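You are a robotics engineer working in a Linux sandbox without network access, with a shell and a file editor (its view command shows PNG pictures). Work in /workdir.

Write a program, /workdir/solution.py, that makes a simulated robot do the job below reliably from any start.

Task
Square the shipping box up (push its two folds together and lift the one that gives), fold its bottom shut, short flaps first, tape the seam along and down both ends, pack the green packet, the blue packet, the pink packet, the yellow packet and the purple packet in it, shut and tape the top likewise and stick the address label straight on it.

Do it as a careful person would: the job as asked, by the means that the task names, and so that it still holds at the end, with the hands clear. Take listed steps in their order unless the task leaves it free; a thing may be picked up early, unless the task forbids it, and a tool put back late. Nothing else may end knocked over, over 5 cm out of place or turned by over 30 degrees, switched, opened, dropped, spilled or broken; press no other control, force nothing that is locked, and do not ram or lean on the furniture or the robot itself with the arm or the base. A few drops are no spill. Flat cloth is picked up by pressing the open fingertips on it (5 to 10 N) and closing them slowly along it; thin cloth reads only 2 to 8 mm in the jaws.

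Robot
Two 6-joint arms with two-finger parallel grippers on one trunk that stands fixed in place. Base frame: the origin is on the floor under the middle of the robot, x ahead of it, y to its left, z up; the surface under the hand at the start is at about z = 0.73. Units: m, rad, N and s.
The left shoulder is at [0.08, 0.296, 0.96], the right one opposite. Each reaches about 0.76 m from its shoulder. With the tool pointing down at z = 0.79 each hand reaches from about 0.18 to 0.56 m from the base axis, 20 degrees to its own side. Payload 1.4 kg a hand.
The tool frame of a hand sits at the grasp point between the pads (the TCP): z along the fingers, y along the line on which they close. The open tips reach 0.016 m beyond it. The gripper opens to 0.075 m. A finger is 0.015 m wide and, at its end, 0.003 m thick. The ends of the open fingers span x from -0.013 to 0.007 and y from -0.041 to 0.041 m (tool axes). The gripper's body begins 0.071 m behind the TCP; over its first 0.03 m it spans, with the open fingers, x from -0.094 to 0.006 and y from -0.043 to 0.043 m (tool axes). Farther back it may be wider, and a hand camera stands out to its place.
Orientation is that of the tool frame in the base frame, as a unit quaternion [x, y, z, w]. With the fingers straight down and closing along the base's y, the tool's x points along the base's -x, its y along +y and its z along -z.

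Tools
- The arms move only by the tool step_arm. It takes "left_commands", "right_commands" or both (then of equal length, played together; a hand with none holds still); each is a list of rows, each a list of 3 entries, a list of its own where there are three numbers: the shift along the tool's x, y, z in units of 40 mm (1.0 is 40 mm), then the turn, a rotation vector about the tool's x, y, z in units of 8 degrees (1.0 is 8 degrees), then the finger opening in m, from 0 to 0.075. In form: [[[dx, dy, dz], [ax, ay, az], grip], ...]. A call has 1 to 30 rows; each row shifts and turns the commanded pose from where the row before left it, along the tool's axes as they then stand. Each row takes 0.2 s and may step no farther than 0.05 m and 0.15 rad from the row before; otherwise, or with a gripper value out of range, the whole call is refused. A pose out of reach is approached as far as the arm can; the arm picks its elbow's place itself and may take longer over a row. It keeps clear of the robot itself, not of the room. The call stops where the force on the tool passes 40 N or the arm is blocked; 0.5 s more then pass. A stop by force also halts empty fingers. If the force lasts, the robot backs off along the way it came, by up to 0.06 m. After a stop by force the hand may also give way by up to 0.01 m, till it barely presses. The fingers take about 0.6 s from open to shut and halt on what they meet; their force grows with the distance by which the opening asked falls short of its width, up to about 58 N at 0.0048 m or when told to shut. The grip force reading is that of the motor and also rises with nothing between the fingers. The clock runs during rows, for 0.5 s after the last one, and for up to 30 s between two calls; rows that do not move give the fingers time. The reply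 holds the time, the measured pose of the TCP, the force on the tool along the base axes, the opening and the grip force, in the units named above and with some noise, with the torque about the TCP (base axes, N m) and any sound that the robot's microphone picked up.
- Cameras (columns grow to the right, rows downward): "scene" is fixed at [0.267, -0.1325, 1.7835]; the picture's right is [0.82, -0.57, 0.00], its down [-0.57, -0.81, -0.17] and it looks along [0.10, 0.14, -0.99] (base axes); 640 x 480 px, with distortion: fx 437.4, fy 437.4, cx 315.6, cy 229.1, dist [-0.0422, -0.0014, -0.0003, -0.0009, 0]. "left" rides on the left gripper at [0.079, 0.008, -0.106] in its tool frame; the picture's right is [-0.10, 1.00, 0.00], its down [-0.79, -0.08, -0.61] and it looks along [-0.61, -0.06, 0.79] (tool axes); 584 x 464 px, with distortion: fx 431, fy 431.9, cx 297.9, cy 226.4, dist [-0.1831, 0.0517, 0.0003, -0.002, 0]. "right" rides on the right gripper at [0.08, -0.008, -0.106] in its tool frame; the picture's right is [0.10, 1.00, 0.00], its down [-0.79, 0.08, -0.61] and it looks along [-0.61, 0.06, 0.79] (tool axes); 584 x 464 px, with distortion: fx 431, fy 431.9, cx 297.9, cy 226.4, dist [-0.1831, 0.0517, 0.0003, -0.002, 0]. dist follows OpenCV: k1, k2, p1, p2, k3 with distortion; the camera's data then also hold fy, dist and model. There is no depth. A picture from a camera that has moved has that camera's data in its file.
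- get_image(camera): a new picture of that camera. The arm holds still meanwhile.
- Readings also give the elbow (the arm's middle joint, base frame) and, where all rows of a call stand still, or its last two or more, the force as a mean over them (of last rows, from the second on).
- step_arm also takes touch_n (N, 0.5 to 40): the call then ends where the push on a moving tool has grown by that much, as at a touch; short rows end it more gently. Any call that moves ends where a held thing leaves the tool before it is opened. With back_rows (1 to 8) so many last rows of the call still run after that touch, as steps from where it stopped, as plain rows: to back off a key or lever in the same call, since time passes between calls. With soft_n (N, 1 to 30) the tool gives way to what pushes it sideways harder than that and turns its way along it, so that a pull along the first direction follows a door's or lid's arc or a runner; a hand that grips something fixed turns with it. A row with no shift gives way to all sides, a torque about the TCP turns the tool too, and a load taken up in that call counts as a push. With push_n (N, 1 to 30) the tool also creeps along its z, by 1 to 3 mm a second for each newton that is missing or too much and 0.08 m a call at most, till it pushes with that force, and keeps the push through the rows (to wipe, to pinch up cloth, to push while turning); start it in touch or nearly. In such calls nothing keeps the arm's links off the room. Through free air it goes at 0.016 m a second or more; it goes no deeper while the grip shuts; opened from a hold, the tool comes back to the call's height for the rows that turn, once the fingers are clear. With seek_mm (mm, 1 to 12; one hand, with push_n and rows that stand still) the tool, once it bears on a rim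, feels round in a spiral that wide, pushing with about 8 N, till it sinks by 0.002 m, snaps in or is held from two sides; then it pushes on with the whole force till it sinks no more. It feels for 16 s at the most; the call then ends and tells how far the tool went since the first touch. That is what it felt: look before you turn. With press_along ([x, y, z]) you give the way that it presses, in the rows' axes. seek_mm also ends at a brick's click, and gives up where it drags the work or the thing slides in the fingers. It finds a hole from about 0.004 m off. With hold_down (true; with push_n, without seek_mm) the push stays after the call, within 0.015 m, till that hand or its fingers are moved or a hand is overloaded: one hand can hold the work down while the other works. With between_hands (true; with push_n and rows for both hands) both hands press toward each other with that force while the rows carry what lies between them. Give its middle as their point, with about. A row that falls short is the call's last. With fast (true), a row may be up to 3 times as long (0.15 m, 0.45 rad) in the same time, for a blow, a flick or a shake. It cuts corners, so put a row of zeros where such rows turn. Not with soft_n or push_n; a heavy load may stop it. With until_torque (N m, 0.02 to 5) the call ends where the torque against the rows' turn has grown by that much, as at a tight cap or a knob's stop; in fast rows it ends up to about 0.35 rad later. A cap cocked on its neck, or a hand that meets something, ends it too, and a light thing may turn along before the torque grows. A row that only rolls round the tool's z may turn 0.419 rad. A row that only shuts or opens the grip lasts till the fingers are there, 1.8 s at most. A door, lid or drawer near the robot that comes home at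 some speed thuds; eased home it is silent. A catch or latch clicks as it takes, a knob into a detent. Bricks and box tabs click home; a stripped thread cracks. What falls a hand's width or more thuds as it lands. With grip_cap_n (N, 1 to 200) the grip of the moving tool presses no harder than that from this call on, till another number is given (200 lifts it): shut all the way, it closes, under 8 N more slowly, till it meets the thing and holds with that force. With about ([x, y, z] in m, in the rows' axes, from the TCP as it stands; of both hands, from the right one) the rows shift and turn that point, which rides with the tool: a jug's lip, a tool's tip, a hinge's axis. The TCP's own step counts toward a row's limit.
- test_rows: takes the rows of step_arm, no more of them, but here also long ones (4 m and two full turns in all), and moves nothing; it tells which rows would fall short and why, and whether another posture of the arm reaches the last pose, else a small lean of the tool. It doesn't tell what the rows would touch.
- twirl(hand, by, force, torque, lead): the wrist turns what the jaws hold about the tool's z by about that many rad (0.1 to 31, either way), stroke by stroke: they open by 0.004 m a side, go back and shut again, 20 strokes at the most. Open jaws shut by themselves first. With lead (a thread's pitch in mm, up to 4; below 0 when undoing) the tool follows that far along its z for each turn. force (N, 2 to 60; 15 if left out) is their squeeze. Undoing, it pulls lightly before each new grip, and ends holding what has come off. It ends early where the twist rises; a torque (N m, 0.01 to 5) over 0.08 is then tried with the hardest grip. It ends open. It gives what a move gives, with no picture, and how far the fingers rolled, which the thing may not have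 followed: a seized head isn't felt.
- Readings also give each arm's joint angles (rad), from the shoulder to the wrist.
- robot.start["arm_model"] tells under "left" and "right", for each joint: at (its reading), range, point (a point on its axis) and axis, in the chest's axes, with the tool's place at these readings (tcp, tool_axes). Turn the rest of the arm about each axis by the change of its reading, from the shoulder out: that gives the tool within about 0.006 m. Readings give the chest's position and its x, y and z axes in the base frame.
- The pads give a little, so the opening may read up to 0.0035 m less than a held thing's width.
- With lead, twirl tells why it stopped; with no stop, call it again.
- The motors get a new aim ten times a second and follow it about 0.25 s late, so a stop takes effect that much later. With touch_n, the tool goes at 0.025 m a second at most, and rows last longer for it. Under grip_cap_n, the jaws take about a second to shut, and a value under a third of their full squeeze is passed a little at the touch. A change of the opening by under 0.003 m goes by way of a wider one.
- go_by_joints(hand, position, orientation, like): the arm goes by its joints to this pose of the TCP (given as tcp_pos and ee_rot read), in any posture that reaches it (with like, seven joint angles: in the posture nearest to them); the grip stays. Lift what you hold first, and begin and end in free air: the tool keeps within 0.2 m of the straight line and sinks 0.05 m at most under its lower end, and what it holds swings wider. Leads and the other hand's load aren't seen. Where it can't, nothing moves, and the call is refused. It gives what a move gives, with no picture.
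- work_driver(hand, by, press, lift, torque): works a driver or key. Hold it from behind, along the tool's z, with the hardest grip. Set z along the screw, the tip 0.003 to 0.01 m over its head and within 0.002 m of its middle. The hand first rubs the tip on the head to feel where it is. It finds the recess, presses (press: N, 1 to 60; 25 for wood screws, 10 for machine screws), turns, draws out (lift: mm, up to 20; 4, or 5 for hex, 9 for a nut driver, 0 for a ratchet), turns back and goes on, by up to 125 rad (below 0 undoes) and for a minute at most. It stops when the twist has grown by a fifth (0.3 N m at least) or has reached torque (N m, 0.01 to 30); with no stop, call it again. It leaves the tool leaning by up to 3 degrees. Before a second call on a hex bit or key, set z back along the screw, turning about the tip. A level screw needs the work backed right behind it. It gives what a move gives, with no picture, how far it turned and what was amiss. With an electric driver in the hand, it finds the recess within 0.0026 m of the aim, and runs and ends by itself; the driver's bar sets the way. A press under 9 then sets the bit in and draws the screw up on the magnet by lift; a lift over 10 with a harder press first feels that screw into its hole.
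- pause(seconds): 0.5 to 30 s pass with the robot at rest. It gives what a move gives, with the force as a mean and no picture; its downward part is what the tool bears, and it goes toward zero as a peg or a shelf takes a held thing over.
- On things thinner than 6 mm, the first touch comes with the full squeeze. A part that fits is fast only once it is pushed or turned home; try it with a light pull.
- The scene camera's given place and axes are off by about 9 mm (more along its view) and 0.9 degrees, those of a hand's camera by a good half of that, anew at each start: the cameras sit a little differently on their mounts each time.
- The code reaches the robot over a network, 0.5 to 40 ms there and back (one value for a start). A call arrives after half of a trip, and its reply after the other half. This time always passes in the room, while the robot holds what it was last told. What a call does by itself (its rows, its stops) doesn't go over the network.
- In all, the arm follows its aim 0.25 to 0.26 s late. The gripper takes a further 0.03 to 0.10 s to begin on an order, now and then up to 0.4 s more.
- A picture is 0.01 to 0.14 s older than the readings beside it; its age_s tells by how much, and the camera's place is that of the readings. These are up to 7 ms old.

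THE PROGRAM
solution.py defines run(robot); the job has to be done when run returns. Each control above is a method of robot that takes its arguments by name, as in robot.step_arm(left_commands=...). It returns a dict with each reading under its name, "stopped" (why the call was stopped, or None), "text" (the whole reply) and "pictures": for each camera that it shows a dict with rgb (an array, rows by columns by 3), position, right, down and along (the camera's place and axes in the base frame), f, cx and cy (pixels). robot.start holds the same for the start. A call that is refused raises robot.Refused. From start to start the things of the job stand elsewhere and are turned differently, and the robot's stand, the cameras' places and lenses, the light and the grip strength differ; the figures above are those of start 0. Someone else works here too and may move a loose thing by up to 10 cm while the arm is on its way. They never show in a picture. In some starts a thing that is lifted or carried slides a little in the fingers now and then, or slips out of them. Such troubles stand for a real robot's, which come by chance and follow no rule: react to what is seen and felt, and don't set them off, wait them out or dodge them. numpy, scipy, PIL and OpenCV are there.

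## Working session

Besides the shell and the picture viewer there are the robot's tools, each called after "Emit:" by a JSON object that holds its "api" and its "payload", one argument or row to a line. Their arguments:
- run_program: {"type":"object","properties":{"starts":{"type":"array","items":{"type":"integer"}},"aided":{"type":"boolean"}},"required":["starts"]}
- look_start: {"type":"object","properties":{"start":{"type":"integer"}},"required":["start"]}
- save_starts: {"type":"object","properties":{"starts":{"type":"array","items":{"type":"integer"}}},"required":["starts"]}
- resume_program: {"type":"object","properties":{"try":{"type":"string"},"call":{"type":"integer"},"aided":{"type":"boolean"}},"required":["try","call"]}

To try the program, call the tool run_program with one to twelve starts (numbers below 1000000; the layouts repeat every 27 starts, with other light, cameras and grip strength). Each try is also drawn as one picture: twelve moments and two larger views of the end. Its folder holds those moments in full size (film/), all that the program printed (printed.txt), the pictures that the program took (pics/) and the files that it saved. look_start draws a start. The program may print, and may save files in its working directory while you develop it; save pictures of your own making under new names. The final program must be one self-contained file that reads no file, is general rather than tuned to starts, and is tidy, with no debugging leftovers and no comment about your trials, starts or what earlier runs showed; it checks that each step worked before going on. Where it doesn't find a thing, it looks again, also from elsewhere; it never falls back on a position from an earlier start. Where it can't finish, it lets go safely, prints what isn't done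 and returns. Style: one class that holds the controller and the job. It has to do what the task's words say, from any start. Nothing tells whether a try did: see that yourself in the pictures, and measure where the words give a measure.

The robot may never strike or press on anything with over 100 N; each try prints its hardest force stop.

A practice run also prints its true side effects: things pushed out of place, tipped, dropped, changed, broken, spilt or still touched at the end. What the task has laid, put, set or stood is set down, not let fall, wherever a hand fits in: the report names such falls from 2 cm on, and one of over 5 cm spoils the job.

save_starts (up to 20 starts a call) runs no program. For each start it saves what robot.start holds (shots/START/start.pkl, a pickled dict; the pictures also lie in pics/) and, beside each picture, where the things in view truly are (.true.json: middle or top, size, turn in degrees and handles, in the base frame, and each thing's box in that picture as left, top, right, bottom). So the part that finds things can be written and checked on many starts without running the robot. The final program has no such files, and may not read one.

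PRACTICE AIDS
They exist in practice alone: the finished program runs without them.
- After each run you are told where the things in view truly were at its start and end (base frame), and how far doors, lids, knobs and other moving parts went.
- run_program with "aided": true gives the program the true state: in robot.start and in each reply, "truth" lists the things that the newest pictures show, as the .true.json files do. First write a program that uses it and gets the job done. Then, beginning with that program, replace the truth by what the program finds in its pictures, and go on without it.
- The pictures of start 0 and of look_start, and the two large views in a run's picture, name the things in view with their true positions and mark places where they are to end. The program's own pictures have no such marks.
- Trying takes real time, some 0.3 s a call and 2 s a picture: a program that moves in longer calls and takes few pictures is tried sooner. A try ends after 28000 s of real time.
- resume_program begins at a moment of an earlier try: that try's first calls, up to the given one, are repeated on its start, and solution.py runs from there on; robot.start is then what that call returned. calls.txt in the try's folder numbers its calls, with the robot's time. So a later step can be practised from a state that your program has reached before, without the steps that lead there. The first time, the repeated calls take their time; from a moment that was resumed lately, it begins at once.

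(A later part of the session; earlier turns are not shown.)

```bash
cd /workdir; cat src/60_gun* src/65_tape* src/80_job*
```

```text
    # ---------------------------------------------------------------- the tape gun

    @staticmethod
    def gun_grasp(lean, backward):
        """The TCP and the tool's axes in the gun's frame."""
        return touch(HANDLE, leaning(lean, 0, 180 * backward))[:2]

    def hold_gun(self, place, tool):
        """Note that the left hand holds the gun, with its TCP and its axes so in the gun's frame."""
        ring = np.array([(np.cos(a), np.sin(a), 0) for a in np.arange(0, 6.28, 0.524)])
        outline = np.vstack([ROLL + ring * ROLL_RADIUS, [(0.1, -0.05, 0), (0.127, -0.026, 0), (-0.02, -0.035, 0)]])
        points = np.vstack([outline + Z * GUN_HEIGHT, outline - Z * GUN_HEIGHT])
        want = np.minimum(BERTH, 0.06 * np.linalg.norm((points - ROLLER)[:, :2], axis=1))
        balls = np.vstack([np.c_[points, 0 * want, want], [(*ROLLER + Z * z, ROLLER_RADIUS, 0) for z in (-0.018, 0.018)],
                           [(u, -0.0175, 0, 0.016, 0.01) for u in (-0.14, -0.11, -0.08)]])
        balls[:, :3] = (balls[:, :3] - place) @ tool
        self.gun_hold, self.holding["left"], self.cargo["left"] = (place, tool), "gun", balls
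        self.load["left"] = (GUN_MASS, (GUN_BALANCE - place) @ tool)

    def gun_way(self, place, rot, point=np.zeros(3), push=np.zeros(3)):
        """The waypoint that brings a point of the held gun to a place, pushing there."""
        arm = rot @ (point - self.gun_hold[0])
        return Way(place - arm, rot @ self.gun_hold[1], 0.0, np.r_[push, cross(arm, push)])

    def gun_pose(self):
        place, tool = self.pose("left")
        rot = tool @ self.gun_hold[1].T
        return place - rot @ self.gun_hold[0], rot

    def plan_grasps(self, *grasps, floor=-np.inf):
        """The route through grasps of the gun, each from above; they are given as its pose, a lean and whether it is backward."""
        route = [Way(centre + rot @ place + Z * height, rot @ tool, 0.05)
                 for (centre, rot), *grasp in grasps for place, tool in [self.gun_grasp(*grasp)] for height in (0.07, 0.0)]
        return self.rate("left", route, [self.blocks(but=["gun"])] * len(route), None, floor)

    def take_gun(self, choice):
        """Grasp the gun by its handle and lift it."""
        self.approach("gun", left=choice)
        centre, rot = self.things["gun"]
        self.move(0.08, left=choice.route[1])
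        self.fingers(5, left=0.0)
        self.check(0.015 < self.state["left_finger_gap"] < 0.028, "the fingers have missed the gun's handle")
        place, tool = self.pose("left")
        place, tool = rot.T @ (place - centre), rot.T @ tool
        self.hold_gun(np.array([place[0], HANDLE[1], place[2]]), axes(tool[:, 2] * [1, 0, 1], Y * tool[1, 1]))
        self.move(0.05, left=self.gun_way(centre + Z * 0.05, rot))

    def lay_gun(self, centre, rot):
        self.travel("left", self.posture("left", *self.gun_way(centre + Z * 0.05, rot)[:2]), speed=0.15)
        self.move(0.06, left=self.gun_way(centre + Z * 0.012, rot))
        self.move(0.02, left=self.gun_way(centre - Z * 0.002, rot))
        centre, rot = self.gun_pose()
        self.things["gun"] = np.r_[centre[:2], HEIGHTS["gun"]], about(Z, heading(rot[:, 0]))
        self.let_go("left")
        self.fingers(2, left=0.0)
        self.fingers(4, left=0.05)
        place, tool = self.target("left")
        self.move(0.08, left=Way(place + Z * 0.07, tool))

    def stow_gun(self, left_of):
        """See that the gun lies to the left of a line and, if that can be, so that the hand can take it backward for taping."""
        def outline(pose):
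            return self.edge_points(placed(SOLIDS["gun"], *pose), 0.025)[0]

        def pose(x, y, yaw):
            centre, rot = np.array([x, 0.0, HEIGHTS["gun"]]), about(Z, yaw)
            return centre + Y * (left_of + y - outline((centre, rot))[:, 1].min()), rot

        def judge(backward, floor, lean, *values):
            there = pose(*values)
            room = min(self.clearance(placed(SOLIDS["gun"], *there), ["gun"]), (outline(there)[:, 0].min() - self.edge) / BERTH)
            score, route, path = self.plan_grasps((here, lean, False), (there, lean, False), *[(there, BACKWARD_LEAN, True)] * backward,
                                                  floor=np.inf if room < floor else floor)
            return min(score, room), route, path

        here = self.things["gun"]
        clear = outline(here)[:, 1].min() > left_of - 0.025
        if clear and self.plan_grasps((here, BACKWARD_LEAN, True))[0] > 0.5:
            return
        for backward in (True, False)[:1 if clear else 2]:
            choice = self.best_of(partial(judge, backward), [0, 0.33, 0, -100], [45, 0.58, 0.08, 30], [20, 0.48, 0, -30], 400)
            if choice.score > 0.5:
                self.take_gun(choice)
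                self.lay_gun(*pose(*choice.values[1:]))
                return
        self.check(clear, "there is no place for the gun")

    def return_gun(self):
        """Put the gun back where it lay."""
        def judge(floor, lean):
            return self.plan_grasps((self.things["gun"], lean, False), (self.gun_home, lean, False), floor=floor)

        def off():
            return [np.linalg.norm(part) for part in (self.things["gun"][0] - self.gun_home[0], turn_of(self.things["gun"][1] @ self.gun_home[1].T))]

        for _ in range(3):
            self.take_stock("gun")
            if np.all(np.less(off(), (0.02, 0.2))):
                return
            self.take_gun(self.best_of(judge, [0], [45], [20], 30))
            self.lay_gun(*self.gun_home)
        raise Setback("the gun doesn't get back to its place")

    # ---------------------------------------------------------------- taping

    def roller_way(self, along, height, tilt, normal=0.0, force=0.0):
        """The gun, nose down and tilted, with its roller on a point of the box; the surface's normal is turned from upright."""
        middle, frame = self.seam()
        outward = frame @ about(Y, normal) @ Z
        rot = frame @ about(Y, -tilt) @ np.column_stack([-Z, -X, Y])
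        return self.gun_way(middle + frame @ [along, 0, height] + outward * ROLLER_RADIUS, rot, ROLLER, -outward * force)

    def tape_route(self):
        """The gun's poses from the near wall over the top to the far wall, the cut and the way back."""
        tail = TAILS[self.upper_end()]
        return [self.roller_way(*place) for place in (
            (-END - 0.014, -tail, 0, -90), (-END, -tail, 0, -90), (-END, 0.008, 0, -90), (-END + 0.03, 0, 0), (-0.06, 0, 0),
            (0, 0, -10), (0.06, 0, -25), (0.085, 0, LAST_TILT), (END + 0.015, 0, LAST_TILT), (END, -tail, LAST_TILT, 90),
            (END + 0.02, -tail, CUT_TILT, 90), (END + 0.02, 0.015, CUT_TILT, 90))]

    def tape_room(self):
        """How much room the gun and its arm would have to tape the box where it stands."""
        with self.supposing(self.with_flaps([0, 1, 2, 3], 90), True):
            route = self.tape_route()
            return self.rate("left", route, [self.blocks()] * len(route))[0]

    def gun_sweep(self, part):
        """The balls that the left arm and the gun fill on a part of the taping route."""
        with self.supposing(self.box, True):
            return np.vstack([self.body("left", self.inverse("left", *way[:2]), 0.022) for way in self.tape_route()[part]])

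    def plan_hold(self):
        """A way for the right hand to hold the box down beside the gun's track."""
        middle, frame = self.seam()

        def route(along, *angles):
            return [self.astride(middle + frame @ [along, -0.062, height], *angles) for height in (0.025, 0.002)]

        return self.choose("right", route, [-0.04, 40, 30], [0.03, 110, 70], [self.blocks(self.with_flaps([0, 1, 2, 3], 90))] * 2,
                           [self.gun_sweep(slice(4, None))] * 2, first=[-0.03, 85, 35])

    def roller(self):
        """Where the roller's axle is, along the seam, across it and above it."""
        (middle, frame), (centre, rot) = self.seam(), self.gun_pose()
        return (centre + rot @ ROLLER - middle) @ frame

    def roll_tape(self, speed, *places):
        """Roll through places on the box. Returns what was heard: tape rips off the roll, and a strip ends with a snap."""
        self.sounds = []
        self.move(speed, left=[self.roller_way(*place) for place in places])
        return self.sounds

    def tape_seam(self):
        """Roll the tape up the near wall, along the seam and down the far wall, and cut it. The right hand holds the box."""
        tail, hold = TAILS[self.upper_end()], self.plan_hold()
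        self.travel("left", self.posture("left", *self.tape_route()[0][:2]), speed=0.15)
        near = self.roll_tape(0.03, (-END, -tail, 0, -90), (-END, -tail, 0, -90, WALL_PRESS))
        near += self.roll_tape(0.04, (-END, -0.01, 0, -90, WALL_PRESS), (-END, 0.008, 0, -90, 2.5))
        self.check(self.roller()[0] > -END, "the roller didn't get onto the box")
        top = self.roll_tape(0.05, (-END + 0.03, 0, 0, 0, TOP_PRESS), (-0.06, 0, 0, 0, TOP_PRESS))
        self.check("rip" in top, "the tape doesn't take")
        self.springy = False
        place, tool = self.target("right")
        self.move(0.12, right=[Way(place, tool), Way(place + Z * 0.02, tool), hold.route[0], self.bear_down("right", hold.route[1], 12)])
        top += self.roll_tape(0.05, (0, 0, -10, 0, TOP_PRESS), (0.06, 0, -25, 0, TOP_PRESS), (0.085, 0, LAST_TILT, 0, TOP_PRESS))
        lead = self.roller()[0] - 0.085
        top += self.roll_tape(0.04, (END - lead, 0, LAST_TILT, 0, TOP_PRESS), (END + 0.012 - lead, 0, LAST_TILT, 0, 4.5))
        self.check(self.roller()[2] < 0.003, "the roller didn't get over the far edge")
        far = self.roll_tape(0.04, (END, -0.02, LAST_TILT, 90), (END, -0.02, LAST_TILT, 90, WALL_PRESS), (END, -tail, LAST_TILT, 90, WALL_PRESS))
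        self.roll_tape(0.04, (END, -tail, CUT_TILT, 90, 2.0))
        self.move(0.08, left=self.tape_route()[-2:])
        self.move(0.12, right=hold.route[::-1])
        return "rip" in near and "rip" in far and top.count("rip") >= 6 and "snap" not in top

    def seal(self):
        """Shut the long flaps of the upper end over the short ones and tape them."""
        self.fold_short()
        choices = self.bring_box([0.3, 0.03, 15], [0.47, 0.22, 50], ((0.39, 0.06, 25), (0.433, 0.09, 30))[self.upper_end()],
                                 self.tape_room, lambda: dict(self.plan_long(), hold=self.plan_hold()))
        self.stow_gun(self.box.centre[1] + 0.32)
        self.fold_long({hand: choices[hand] for hand in ("right", "left")})
        self.take_gun(Choice(*self.plan_grasps((self.things["gun"], BACKWARD_LEAN, True)), None))
        whole = self.tape_seam()
        self.lay_gun(*self.things["gun"])
        self.check(whole, "the tape has a gap")

    # ---------------------------------------------------------------- the job

    def recover(self):
        """Take the strain off the arms, draw them back, put down what they still hold and park them."""
        for hand, name in self.holding.items():
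            if name in self.things and self.state[hand + "_finger_gap"] < 0.01:
                self.lost.add(name)
                self.let_go(hand)
        with suppress(Setback):
            self.send({hand: [(self.joints(hand), 0.0 if self.holding[hand] else max(self.state[hand + "_finger_gap"] + 0.008, 0.02)
                               if self.state[hand + "_finger_gap"] < 0.06 else OPEN, np.zeros(6))] * 5 for hand in HANDS}, grip_cap_n=200)
        for hand in HANDS:
            place, rot = self.target(hand)
            if np.abs(self.goal[hand] - PARK).max() > 0.1:
                with suppress(Setback):
                    self.move(0.08, **{hand: Way(place - rot[:, 2] * 0.025 + Z * 0.02, rot)})
        if self.springy:
            self.box, self.springy = self.with_flaps(LONG, 40), False
        for hand in sorted(HANDS, key=lambda hand: self.holding[hand] is not None):
            if self.holding[hand] == "gun":
                self.lay_gun(*self.things["gun"])
            elif self.holding[hand] in PACKETS:
                self.set_down(hand, self.way_back)
            self.travel(hand, PARK)

    def attempt(self, title, step):
        """Carry out a step; after a setback, recover and try it again. Returns whether it worked."""
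        for count in range(TRIES):
            try:
                if count:
                    self.recover()
                step()
                return True
            except Setback as trouble:
                print("%s: %s" % (title, trouble))
        with suppress(Setback):
            self.recover()
        return False

    def work(self):
        steps = [("finding the things", self.get_bearings), ("squaring the box", self.stand_on_top), ("sealing the bottom", self.seal),
                 ("turning the box over", self.turn_over), *(("packing the %s packet" % name, partial(self.pack, name)) for name in PACKETS),
                 ("sealing the top", self.seal), ("sticking the label", self.label_box)]
        while steps and self.attempt(*steps[0]):
            del steps[0]
        if self.gun_home and not self.attempt("putting the gun back", self.return_gun):
            steps.append(("putting the gun back", None))
        self.attempt("clearing the hands", self.park)
        print("Not done: " + ", ".join(title for title, _ in steps) if steps else "The box is packed, taped and labelled.")


def run(robot):
    BoxPacker(robot).work()
```

```bash
cd /workdir; cat src/70_pack* src/75_label*; cat dev/harness.py
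```

```text
    # ---------------------------------------------------------------- packing

    def plan_pick(self, name, hand, pose, tries=100):
        """The best grasp across a packet's width, as upright as may be."""
        (centre, rot), (_, width, height) = pose, PACKETS[name]

        def route(spin, lean, off, side):
            tool = rot @ about(Z, spin + off) @ leaning(lean, side)
            point = centre + Z * (height / 2 - BITE) + tool[:, 2] * [0.008, 0.008, 0]
            return [touch(point + Z * up, tool, width + 0.022) for up in (0.045, 0.0)]

        scenes = [self.blocks(but=[name])] * 2
        return max((self.choose(hand, partial(route, spin), [-35, -18, -12], [52, 18, 12], scenes, first=[0, 0, 0],
                                tries=tries, cost=np.array([0.003, 0.005, 0.01])) for spin in (0, 180)),
                   key=lambda choice: choice.score)

    def plan_place(self, name, hand):
        """A way down into the box that ends with the packet's lowest edge on its slot, or as little above it as the hand allows."""
        (middle, frame), (_, width, height), (*slot, turned) = self.seam(), PACKETS[name], SLOTS[name]

        def route(spin, lean, side, yaw, across, hover, first_lean, first_side, *entry):
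            lying = frame @ about(Z, turned + yaw)
            tool, first = (lying @ about(X, s) @ about(Y, -a) @ leaning(0, 0, spin) for a, s in ((lean, side), (first_lean, first_side)))
            edge = -Y * np.sign(side) * width / 2
            point = edge + about(X, side) @ (Z * (height - BITE) - edge) + X * 0.008 * np.sin(np.radians(lean))
            down, over = self.inside(*np.add(slot, [0, across, hover])) + lying @ point, middle + frame @ [*entry, FLAP + 0.05]
            twist = turn_of(first.T @ tool)
            return [touch(over + (down - over) * share, first @ turn(twist * min(1.0, 1.5 * share)), width + 0.008)
                    for share in (0, 0.25, 0.5, 0.78, 1)]

        most = np.array([45, 28, 8, 0.004, 0.012, 45, 40, 0.06, 0.04])
        return max((self.choose(hand, partial(route, spin), -most * (np.arange(9) != 4), most, first=np.zeros(9), tries=800,
                                cost=np.array([0.001, 0.003, 0.005, 10, 5, 0.0005, 0.0005, 0.3, 0.3])) for spin in (0, 180)),
                   key=lambda choice: choice.score)

    def drag(self, name, places):
        """Press on a packet and draw it to where one of the hands that have a way into the box can grasp it."""
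        (centre, rot), half, scene = self.things[name], np.array(PACKETS[name]) / 2, self.blocks(but=[name])
        outline = np.array([(u, v, 0.5) for u in (-1, -0.5, 0, 0.5, 1) for v in (-1, 0, 1)]) * half @ rot.T + centre

        def free(shift):
            gaps = [self.gaps(outline + shift * share, scene).min() for share in np.linspace(0, 1, 7)]
            return min(gaps) > min(0.012, gaps[0] - 0.001) and centre[0] + shift[0] > self.edge + 0.05

        def route(shift, u, v, spin, yaw, lean, last_lean):
            point = centre + rot @ [u, v, half[2]]
            return [touch(point + shift * share + Z * up, about(Z, yaw) @ about(Y, 180 - lean - (last_lean - lean) * share) @ about(Z, spin),
                          0.0, -Z * push)
                    for share, up, push in ((0, 0.025, 0), (0, 0.003, 0), (0, 0.001, 3.5), (0.5, 0.001, 3.5), (1, 0.001, 3.5), (1, 0.025, 0))]

        shifts = [about(Z, yaw) @ X * length for length in (0.04, 0.08, 0.12, 0.17) for yaw in range(0, 360, 20)]
        shifts = [shift for shift in shifts if shift[0] < 0.05 and free(shift)]
        worth = [max(self.plan_pick(name, hand, (centre + shift, rot), tries=24).score for hand in places) - np.linalg.norm(shift)
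                 for shift in shifts]
        plans = []
        for k in np.argsort(worth)[::-1][:12]:
            for hand in HANDS:
                ahead = heading(centre - ARM_ROOT * [1, SIDE[hand], 1])
                plan = self.choose(hand, partial(route, shifts[k]), [-0.6 * half[0], -0.4 * half[1], -180, ahead - 60, 0, 0],
                                   [0.6 * half[0], 0.4 * half[1], 180, ahead + 60, 65, 65], tries=250, cost=np.array([4, 8, 0, 0, 0, 0]))
                plans.append((min(plan.score, 0.6), worth[k], hand, plan, shifts[k]))
            if max(plan[0] for plan in plans) >= 0.6:
                break
        score, _, hand, plan, shift = max(plans, key=lambda plan: plan[:2], default=(0,) * 5)
        self.check(score > 0.25, "the %s packet is out of reach" % name)
        self.approach(name, **{hand: plan})
        self.move(0.025, **{hand: plan.route[1:3]})
        self.move(0.06, **{hand: plan.route[3:5] + [plan.route[4]._replace(push=np.zeros(3)), plan.route[5]]})
        self.things[name] = (centre + shift, rot)
        self.take_stock(name)

    def grasp(self, name, hand, pick):
        """Grasp a packet and lift it."""
        self.approach(name, **{hand: pick})
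        self.move(0.06, **{hand: pick.route[1]})
        self.fingers(3, dict(grip_cap_n=22), **{hand: 0.0})
        self.check(abs(self.state[hand + "_finger_gap"] - PACKETS[name][1]) < 0.008, "the fingers have missed the %s packet" % name)
        (centre, rot), (tcp, tool) = self.things[name], self.pose(hand)
        corners = np.array([(u, v, w) for u in (-1, 0, 1) for v in (-1, 1) for w in (-1, 1)]) * PACKETS[name] / 2 @ rot.T + centre
        self.holding[hand], self.way_back = name, pick
        self.cargo[hand] = np.c_[(corners - tcp) @ tool, np.zeros((len(corners), 2))]
        self.move(0.08, **{hand: pick.route[0]._replace(opening=0.0)})

    def set_down(self, hand, place):
        """Set a packet down along a route, and open the fingers. The loosened jaws let it turn flat as it lands."""
        self.travel(hand, place.path[0])
        way_in = [way._replace(opening=0.0) for way in place.route]
        self.move(0.12, **{hand: way_in[:-1]})
        self.move(0.04, 1, dict(grip_cap_n=4), **{hand: way_in[-1]})
        self.let_go(hand)
        self.move(0.1, 2, dict(grip_cap_n=200), **{hand: place.route[-1]})

    def shove(self, hand, tool):
        """Push the first packet against the near wall, where the hand can't set it down, by opening the fingers beside it."""
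        for part in ([(0.008, 0.048, None), (-0.03, 0.048, 0.0)], [(-0.03, 0.017, 0.0), (-0.015, 0.017, 0.03), (-0.008, 0.017, OPEN)]):
            self.move(0.06, 1, **{hand: [touch(self.inside(0, across, height), tool, opening) for across, height, opening in part]})

    def in_box(self, name):
        return np.all(np.abs((self.things[name][0] - self.box.centre) @ self.box.rot)[:2] < (LENGTH / 2, WIDTH / 2))

    def pack_room(self):
        """How well the box stands for packing: across the robot's front, where both hands reach down into it."""
        off = np.abs([self.box.centre[0] - 0.355, self.box.centre[1] - 0.09, heading(self.seam()[1][:, 0]) - 79]) / [0.03, 0.06, 8]
        return 1.5 - 0.5 * off.max()

    def fetch(self, name):
        """Carry a packet from the table into its slot, with whichever hand does it best."""
        places = {hand: self.plan_place(name, hand) for hand in HANDS}
        places = {hand: place for hand, place in places.items() if place.score > 0.35}
        self.check(places, "there is no way into the box for the %s packet" % name)
        for _ in range(4):
            picks = {hand: self.plan_pick(name, hand, self.things[name]) for hand in places}
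            hand = max(picks, key=lambda hand: min(picks[hand].score, places[hand].score + 0.2))
            if picks[hand].score > 0.5:
                break
            self.drag(name, places)
        self.travel(OTHER[hand], PARK)
        self.grasp(name, hand, picks[hand])
        self.set_down(hand, places[hand])
        along, across, height, turned = SLOTS[name]
        if name == "green":
            self.shove(hand, places[hand].route[-1].rot)
            across = (WIDTH - PACKETS[name][1]) / 2 - 0.002
        self.things[name] = self.inside(along, across, height + PACKETS[name][2] / 2), self.seam()[1] @ about(Z, turned)
        self.move(0.14, **{hand: places[hand].route[-2::-1]})

    def pack(self, name):
        """See a packet into the box."""
        self.take_stock()
        if not self.packed and not self.in_box(name):
            self.bring_box([0.32, 0.05, 68], [0.4, 0.2, 90], (0.35, 0.09, 80), self.pack_room, self.plan_short)
        if name in self.lost:
            self.take_stock(name)
        if not self.in_box(name):
            self.fetch(name)
        self.take_stock(name)
        self.check(self.in_box(name), "the %s packet isn't in the box" % name)
        centre, rot = self.things.pop(name)
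        self.packed[name] = (self.box.rot.T @ (centre - self.box.centre), self.box.rot.T @ rot)

    # ---------------------------------------------------------------- the label

    @staticmethod
    def nip(point, frame, pitch, opening):
        """The jaws one above the other, pitched down along the frame's x, with the lower fingertip on a point."""
        tool = frame @ about(Y, 90 + pitch) @ about(Z, -90)
        return touch(point + tool[:, 1] * np.sign(tool[2, 1]) * opening / 2, tool, opening)

    def take_label(self):
        """Pinch the end that overhangs the feeder and peel the label off."""
        centre, rot = self.things["label"]

        def route(pitch):
            return [self.nip(centre + rot @ [along - LABEL[0] / 2, 0, height], rot, pitch, opening) for along, height, opening in (
                (-0.025, -0.018, 0.045), (PINCH - 0.002, -0.02, 0.045), (PINCH - 0.001, -0.004, 0.02), (PINCH - 0.001, -0.002, 0.0),
                (PINCH + 0.02, 0.07, 0.0), (PINCH + 0.02, 0.13, 0.0))]

        choice = self.choose("right", route, [38], [72], [self.blocks(but=["label"])] * 6, first=[40], tries=40, cost=0.01)
        self.approach("label", right=choice)
        self.move(0.035, 3, right=choice.route[1:4])
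        self.move(0.05, right=choice.route[4:])
        self.travel("right", PARK, speed=0.15)
        self.check(not self.locate("label", [self.look("scene")], self.things["label"], 0.01).sure, "the label is still on its feeder")
        self.fixed += placed(SOLIDS["label"][:1], *self.things.pop("label"))
        self.holding["right"] = "label"

    def stick_label(self):
        """Lay the label on a long flap, free end first, press it down, let go and pat it all over. Returns its pose."""
        (middle, frame), free = self.seam(), LABEL[0] - PINCH

        def laying(spot, pitch):
            return [self.nip(spot + frame @ (X * (LABEL[0] / 2 - back) - about(Y, angle) @ X * free + Z * up), frame, pitch, opening)
                    for angle, back, up, opening in ((55, 0, 0.04, 0), (55, 0, 0, 0), (40, 0, 0, 0), (25, 0, 0, 0), (8, 0, 0, 0),
                                                     (8, 0, 0, 0.016), (8, 0.035, 0, 0.016), (8, 0.05, 0.05, 0.016))]

        def patting(spot, *angles):
            return [touch(spot + frame @ [along, 0, up], frame @ leaning(*angles), 0.04)
                    for along in (0.03, 0.0, -0.025, -0.045, 0.045) for up in (0.025, 0.001)]

        plans = []
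        for side in (1, -1):
            spot = middle + frame @ Y * side * 0.041
            lay = self.choose("right", partial(laying, spot), [36], [52], first=[40], tries=12, cost=0.02)
            pat = self.choose("left", partial(patting, spot), [-30, -45, -15], [30, 10, 15], first=[-10, -10, 0], cost=0.003,
                              others=[self.body("right", lay.path[5], 0.016)] * 2 + [None] * 8, tries=100)
            plans.append((min(lay.score, pat.score, 0.7) + 0.05 * side, spot, lay, pat))
        _, spot, lay, pat = max(plans, key=lambda plan: plan[0])
        self.approach("box", right=lay)
        self.move(0.04, right=lay.route[1:5])
        self.travel("left", pat.path[0], 0.04)
        for k, (over, on) in enumerate(zip(pat.route[::2], pat.route[1::2])):
            self.move(0.1, left=over)
            self.move(0.04, 1, left=[on, self.bear_down("left", on, 6)])
            if k == 0:
                self.let_go("right")
                self.things["label"] = spot, frame
                self.move(0.05, 3, right=lay.route[5])
                self.move(0.05, right=lay.route[6:])
                self.travel("right", PARK)
            self.move(0.06, left=[on, over])

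    def label_box(self):
        """Stick the label on the box's top, and see that it lies there straight."""
        self.take_stock()
        if "label" in self.things and not self.in_box("label"):
            self.take_label()
        if self.holding["right"]:
            self.stick_label()
        self.take_stock("label")
        self.check(self.in_box("label") and abs(self.things["label"][1][:, 0] @ self.box.rot[:, 1]) < 0.15, "the label isn't straight on the box")

# ======================= development harness =======================
import pickle, time, base64, zlib, traceback, copy, sys
np.set_printoptions(precision=3,suppress=True,linewidth=200)
DEV=[]; DRY=False
TN=dict(green='green packet',blue='blue packet',pink='pink packet',yellow='yellow packet',purple='purple packet',label='address label',gun='red tape gun')
WALLS=('left','right','front','back')
def plain(v):
    if isinstance(v,(Box,Way,Choice)): return (type(v).__name__,)+tuple(plain(x) for x in v)
    if isinstance(v,list): return [plain(x) for x in v]
    return copy.deepcopy(v)
def unplain(v):
    if isinstance(v,tuple) and len(v) and isinstance(v[0],str) and v[0] in('Box','Way','Choice'): return globals()[v[0]](*[unplain(x) for x in v[1:]])
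    if isinstance(v,list): return [unplain(x) for x in v]
    return v
def kabsch(A,B):
    a,b=A.mean(0),B.mean(0); U,_,Vt=np.linalg.svd((B-b).T@(A-a)); R=U@np.diag([1,1,np.linalg.det(U@Vt)])@Vt; return R,b-R@a
def fit_truth(T,last=None):
    sk=[t['now'] if k!='back wall' else 180-t['now'] for k,t in T.items() if k.endswith(' wall')]
    sk=np.mean(sk) if sk else last.skew
    fl=np.zeros((2,4)) if last is None else last.flaps.copy()
    for e,en in enumerate(('bottom','top')):
        for i,w in enumerate(WALLS):
            if f'{w} {en} flap' in T: fl[e,i]=T[f'{w} {en} flap']['now']
    P=BoxPacker.panels(Box(np.zeros(3),np.eye(3),sk,fl)); A=[];B=[]
    for i,w in enumerate(WALLS):
        k='shipping box' if w=='front' else w+' wall'
        if k in T: A.append(P[i][0]); B.append(T[k]['centre'])
        for e,en in enumerate(('bottom','top')):
            t=T.get(f'{w} {en} flap')
            if t: c,R,h=P[4+4*e+i]; A+=[c,c-R[:,1]*h[1]]; B+=[t['centre'],t['pivot']]
    R,t=kabsch(np.array(A),np.array(B))
    return Box(t,R,sk,fl)
class Spy:
    def __init__(s,robot,dev): s.r=robot; s.start=robot.start; s.Refused=robot.Refused; s.dev=dev
    def __getattr__(s,name):
        def call(**kw):
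            r=getattr(s.r,name)(**kw); s.dev.heard(name,kw,r); return r
        return call
class Dev(BoxPacker):
    SKIP=('robot','state','records','out','T','cpu','random')
    def __init__(s,robot,saved=None):
        DEV[:]=[s]; s.records=[]; s.out=open('log.txt','w'); s.T={}; s.calls=0; s.K=None; s.tbox=None; s.done=0; s.cpu=time.process_time(); s.summary=[]
        if saved and 'calls' in saved:
            s.robot=Spy(robot,s); s.random=np.random.default_rng(0); s.state=robot.start if 'left_tcp_pos' in robot.start else saved['state']
        else: BoxPacker.__init__(s,Spy(robot,s))
        s.__dict__.update({k:unplain(v) for k,v in (saved or {}).items() if k not in s.SKIP})
        s.resumed=s.done; s.done=0; s.see(robot.start)
    def snapshot(s,skip=()): return {k:plain(v) for k,v in s.__dict__.items() if k not in s.SKIP+skip}
    def see(s,r):
        for t in r.get('truth') or []: s.T[t['name'].replace('shipping box ','')]=dict(t,call=s.calls)
    def say(s,*a): print('#%d'%s.calls,*a,file=s.out,flush=True)
    def heard(s,name,kw,r):
        s.calls+=1; s.see(r)
        s.records.append(dict(n=s.calls,name=name,kw=kw,reply={k:v for k,v in r.items() if k!='pictures'},snap=None if DRY else s.snapshot(('lens','cargo','way_back','summary'))))
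        if 'left_tcp_pos' in r and name!='test_rows':
            s.state=r; o='%.1f'%r['clock']
            if DRY: return
            for h in HANDS:
                if h+'_commands' in kw or kw.get('hand')==h:
                    p,R=s.pose(h); g,G=s.target(h)
                    o+=' |%s %s e%s %.1fd F%s g%.1f/%.0f'%(h[0],p.round(3),((p-g)*1000).round(0),np.degrees(np.linalg.norm(turn_of(R@G.T))),s.effort(h).round(0),r[h+'_finger_gap']*1000,r[h+'_finger_force'])
            extra=[l for l in r['text'].split('\n') if not l.startswith(('clock','left_','right_','chest','left joints','right joints','stops so far'))]
            f=sys._getframe(2); names=[]
            while f and len(names)<2:
                if f.f_code.co_name not in('send','move','swing','move_both','fingers','call','wrapped','roll_tape','resync'): names.append(f.f_code.co_name)
                f=f.f_back
            s.say(' ',names[0],o,r['stopped'] or '',' '.join(extra))
            if s.K and 'travel' not in names: s.truths(names[0])
    def look(s,name):
        v=BoxPacker.look(s,name)
        cv2.imwrite('v%04d_%s.png'%(s.calls,name),v['rgb'][:,:,::-1])
        s.records[-1]['view']={k:x for k,x in v.items() if k not in('rgb','clear')}; v['n']=s.calls
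        return v
    def true_box(s):
        T={k:t for k,t in s.T.items() if t['call']==s.calls}
        if sum('flap' in k for k in T)<2: return None
        b=fit_truth(T,s.tbox); s.tbox=b; K,t=s.K
        return b._replace(centre=K.T@(b.centre-t),rot=K.T@b.rot)
    def true_thing(s,name):
        t=s.T.get(TN[name]); K,sh=s.K
        return t and t['call']==s.calls and (K.T@(np.array(t['centre'])-sh),t['yaw']-heading(K[:,0]),t['tilt'])
    def truths(s,where):
        b=s.true_box(); o=''
        if b:
            o='box %s d%s rot%s skew %.0f %s'%(b.centre.round(3),((b.centre-s.box.centre)*1000).round(0),np.degrees(turn_of(b.rot@s.box.rot.T)).round(0),b.skew,' '.join('%.0f'%a for a in b.flaps[s.upper_end()]))
        for h,n in s.holding.items():
            t=n and s.true_thing(n)
            if t and n=='gun':
                c,G=s.gun_pose(); o+=' gun slip %s'%((t[0]-c)@G*1000).round(0)
                if where=='tape_seam': o+=' roller %s'%(s.roller()*1000).round(0)
            elif t: p,R=s.pose(h); o+=' %s in hand %s yaw %.0f tilt %.0f'%(n,((t[0]-p)@R*1000).round(0),t[1],t[2])
        if where in('set_down','shove','fetch','stick_label','take_stock'):
            for n in (*PACKETS,'label'):
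                t=s.true_thing(n)
                if t and b and np.all(np.abs((t[0]-b.centre)@b.rot)[:2]<(0.13,0.1)) and (n=='label' or where!='stick_label'):
                    F=s.seam()[1]; o+=' %s%s %.0f/%.0f'%(n[:2],((t[0]-np.r_[b.centre[:2],FLOOR])@F*1000).round(0),(t[1]-heading(F[:,0])+90)%180-90,t[2])
        if o: s.say('      T',o)
    def mark(s,name):
        d=s.snapshot(); d['state']={k:v for k,v in s.state.items() if k!='pictures'}
        pickle.dump(d,open('ck_%s.pkl'%name,'wb'))
    def attempt(s,title,step):
        if s.done<s.resumed: s.done+=1; return True
        if s.done>=STOP: raise KeyboardInterrupt
        s.mark('%02d'%s.done); s.say('STEP',s.done,title,'t=%.0f cpu=%.0f'%(s.state['clock'],time.process_time()-s.cpu))
        def run():
            try: step()
            except Setback as e:
                s.say('SETBACK',e,' < '.join(f.name for f in traceback.extract_tb(e.__traceback__)[::-1] if f.name not in('wrapped','check','run')))
                if DRY: raise KeyboardInterrupt
                raise
        ok=BoxPacker.attempt(s,title,run); s.done+=1
        if not DRY: pickle.dump(s.records,open('rec.pkl','wb'))
        return ok
    def get_bearings(s):
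        BoxPacker.get_bearings(s)
        s.say('edge %.3f'%s.edge,'leaflet',(s.fixed[2][0]-s.fixed[2][1]@[0,0,0.17]),'box',s.box.centre,'%.0f'%(heading(s.box.rot[:,0])-90),{k:v[0][:2].round(2).tolist() for k,v in s.things.items()})
        N=[k for k in s.things if TN[k] in s.T]
        if len(N)>3:
            A=np.array([s.things[k][0] for k in N]); B=np.array([s.T[TN[k]]['centre'] for k in N]); A[:,2]=B[:,2]=0
            s.K=kabsch(np.vstack([A,A+Z]),np.vstack([B,B+Z])); s.say('frame yaw %.1f'%heading(s.K[0][:,0]),'errors',(np.linalg.norm(A@s.K[0].T+s.K[1]-B,axis=1)*1000).round(1))
    def locate(s,name,views,expected,reach,searched=None):
        f=BoxPacker.locate(s,name,views,expected,reach,searched)
        if name=='box' or len(views)>1 or reach>0.02 or (not f.sure and f.seen>0.25) or np.linalg.norm(f.pose[0]-expected[0])>0.005:
            e=''
            if s.K and name!='box':
                t=s.true_thing(name)
                if t: e='err %s %.0f'%(((f.pose[0]-t[0])*1000).round(0),(heading(f.pose[1][:,0])-t[1]+45)%90-45)
            elif s.K:
                b=s.true_box()
                if b: e='err %s rot%s skew %.0f/%.0f'%(((f.pose[0]-b.centre)*1000).round(0),np.degrees(turn_of(f.pose.rot@b.rot.T)).round(0),f.pose.skew,b.skew)
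            s.say('    see',name,len(views),reach,'SURE' if f.sure else 'no','merit %.2f seen %.2f'%f[1:3],'off',((f.pose[0]-expected[0])*1000).round(0),e)
        return f
    def take_stock(s,name='box'):
        BoxPacker.take_stock(s,name)
        if s.K: s.truths('take_stock')
    def approach(s,name,**c):
        s.say('APPROACH',sys._getframe(1).f_code.co_name,name,*['%s %.2f %s'%(h,x.score,'' if x.values is None else x.values.round(2)) for h,x in c.items()])
        s.summary.append((sys._getframe(1).f_code.co_name,min(x.score for x in c.values())))
        BoxPacker.approach(s,name,**c)
    def find_spot(s,*a):
        t=time.process_time(); r=BoxPacker.find_spot(s,*a); s.say('SPOT',sys._getframe(1).f_code.co_name,'%.2f'%r[0],r[1],'room %.2f'%a[0](*r[1]),{h:round(float(c.score),2) for h,c in r[2].items()},'%.1fs'%(time.process_time()-t))
        s.summary.append(('spot',r[0])); return r
    def bend(s,hand,pair):
        r=BoxPacker.bend(s,hand,pair); s.say('    bend',hand,'%.0f'%r); return r
def run(robot):
    saved=pickle.loads(zlib.decompress(base64.b64decode(SAVED))) if SAVED else None
    if saved and 'calls' not in saved: saved=saved.get(tuple(np.round(robot.start['pictures']['scene']['position'],3)))
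    d=Dev(robot,saved)
    try: main(d)
    except KeyboardInterrupt: pass
    except Exception: print(traceback.format_exc()[-700:]); d.say(traceback.format_exc())
    finally:
        d.say('END t=%.0f cpu=%.0f'%(d.state['clock'],time.process_time()-d.cpu)); d.mark('end'); pickle.dump(d.records,open('rec.pkl','wb'))
STOP=99
def main(d): d.work()
```

```bash
cd /workdir; cat src/30_calib.py | grep -n "def "; cat dev/mk.py
```

```text
3:    def camera_pose(self, name, q=None):
10:    def look(self, name):
17:    def project(self, view, points):
29:    def undistort(self, view, pixels):
34:    def rays(self, view, pixels):
39:    def on_plane(self, view, pixels, height):
43:    def clear_of_robot(self, view):
63:    def find_tracks(self, views):
73:        def root(node):
107:    def adjust(self, views, rows, points):
172:    def calibrate(self):
184:    def shift_frame(self, rot, shift, views):
#!/usr/bin/env python3
"""mk.py [exp.py] [runs/X/ck_NN.pkl | runs/X@call] [stop=N] | final"""
import sys,glob,pickle,base64,zlib
src=''.join(open(f).read() for f in sorted(glob.glob('/workdir/src/*.py')))
saved=''; extra=''
for a in sys.argv[1:]:
    if a.endswith('.py'): extra+=open(a).read()
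    elif a.startswith('stop='): extra+='\nSTOP=%s\n'%a[5:]
    elif a!='final':
        if '@' in a:
            R,n=a.split('@'); n=int(n); d=pickle.load(open(R+'/ck_end.pkl','rb')); rec=[r for r in pickle.load(open(R+'/rec.pkl','rb')) if r['n']<=n]
            d.update(rec[-1]['snap']); d['state']=[x for x in rec if 'left_tcp_pos' in x['reply']][-1]['reply']
        else: d=pickle.load(open(a,'rb'))
        saved=base64.b64encode(zlib.compress(pickle.dumps(d))).decode(); print('resume at call',d['calls'])
if 'final' not in sys.argv: src=src.split('\n\ndef run(robot)')[0]+open('/workdir/dev/harness.py').read()+extra+'\nSAVED=%r\n'%saved
compile(src,'s','exec'); open('/workdir/solution.py','w').write(src)
```

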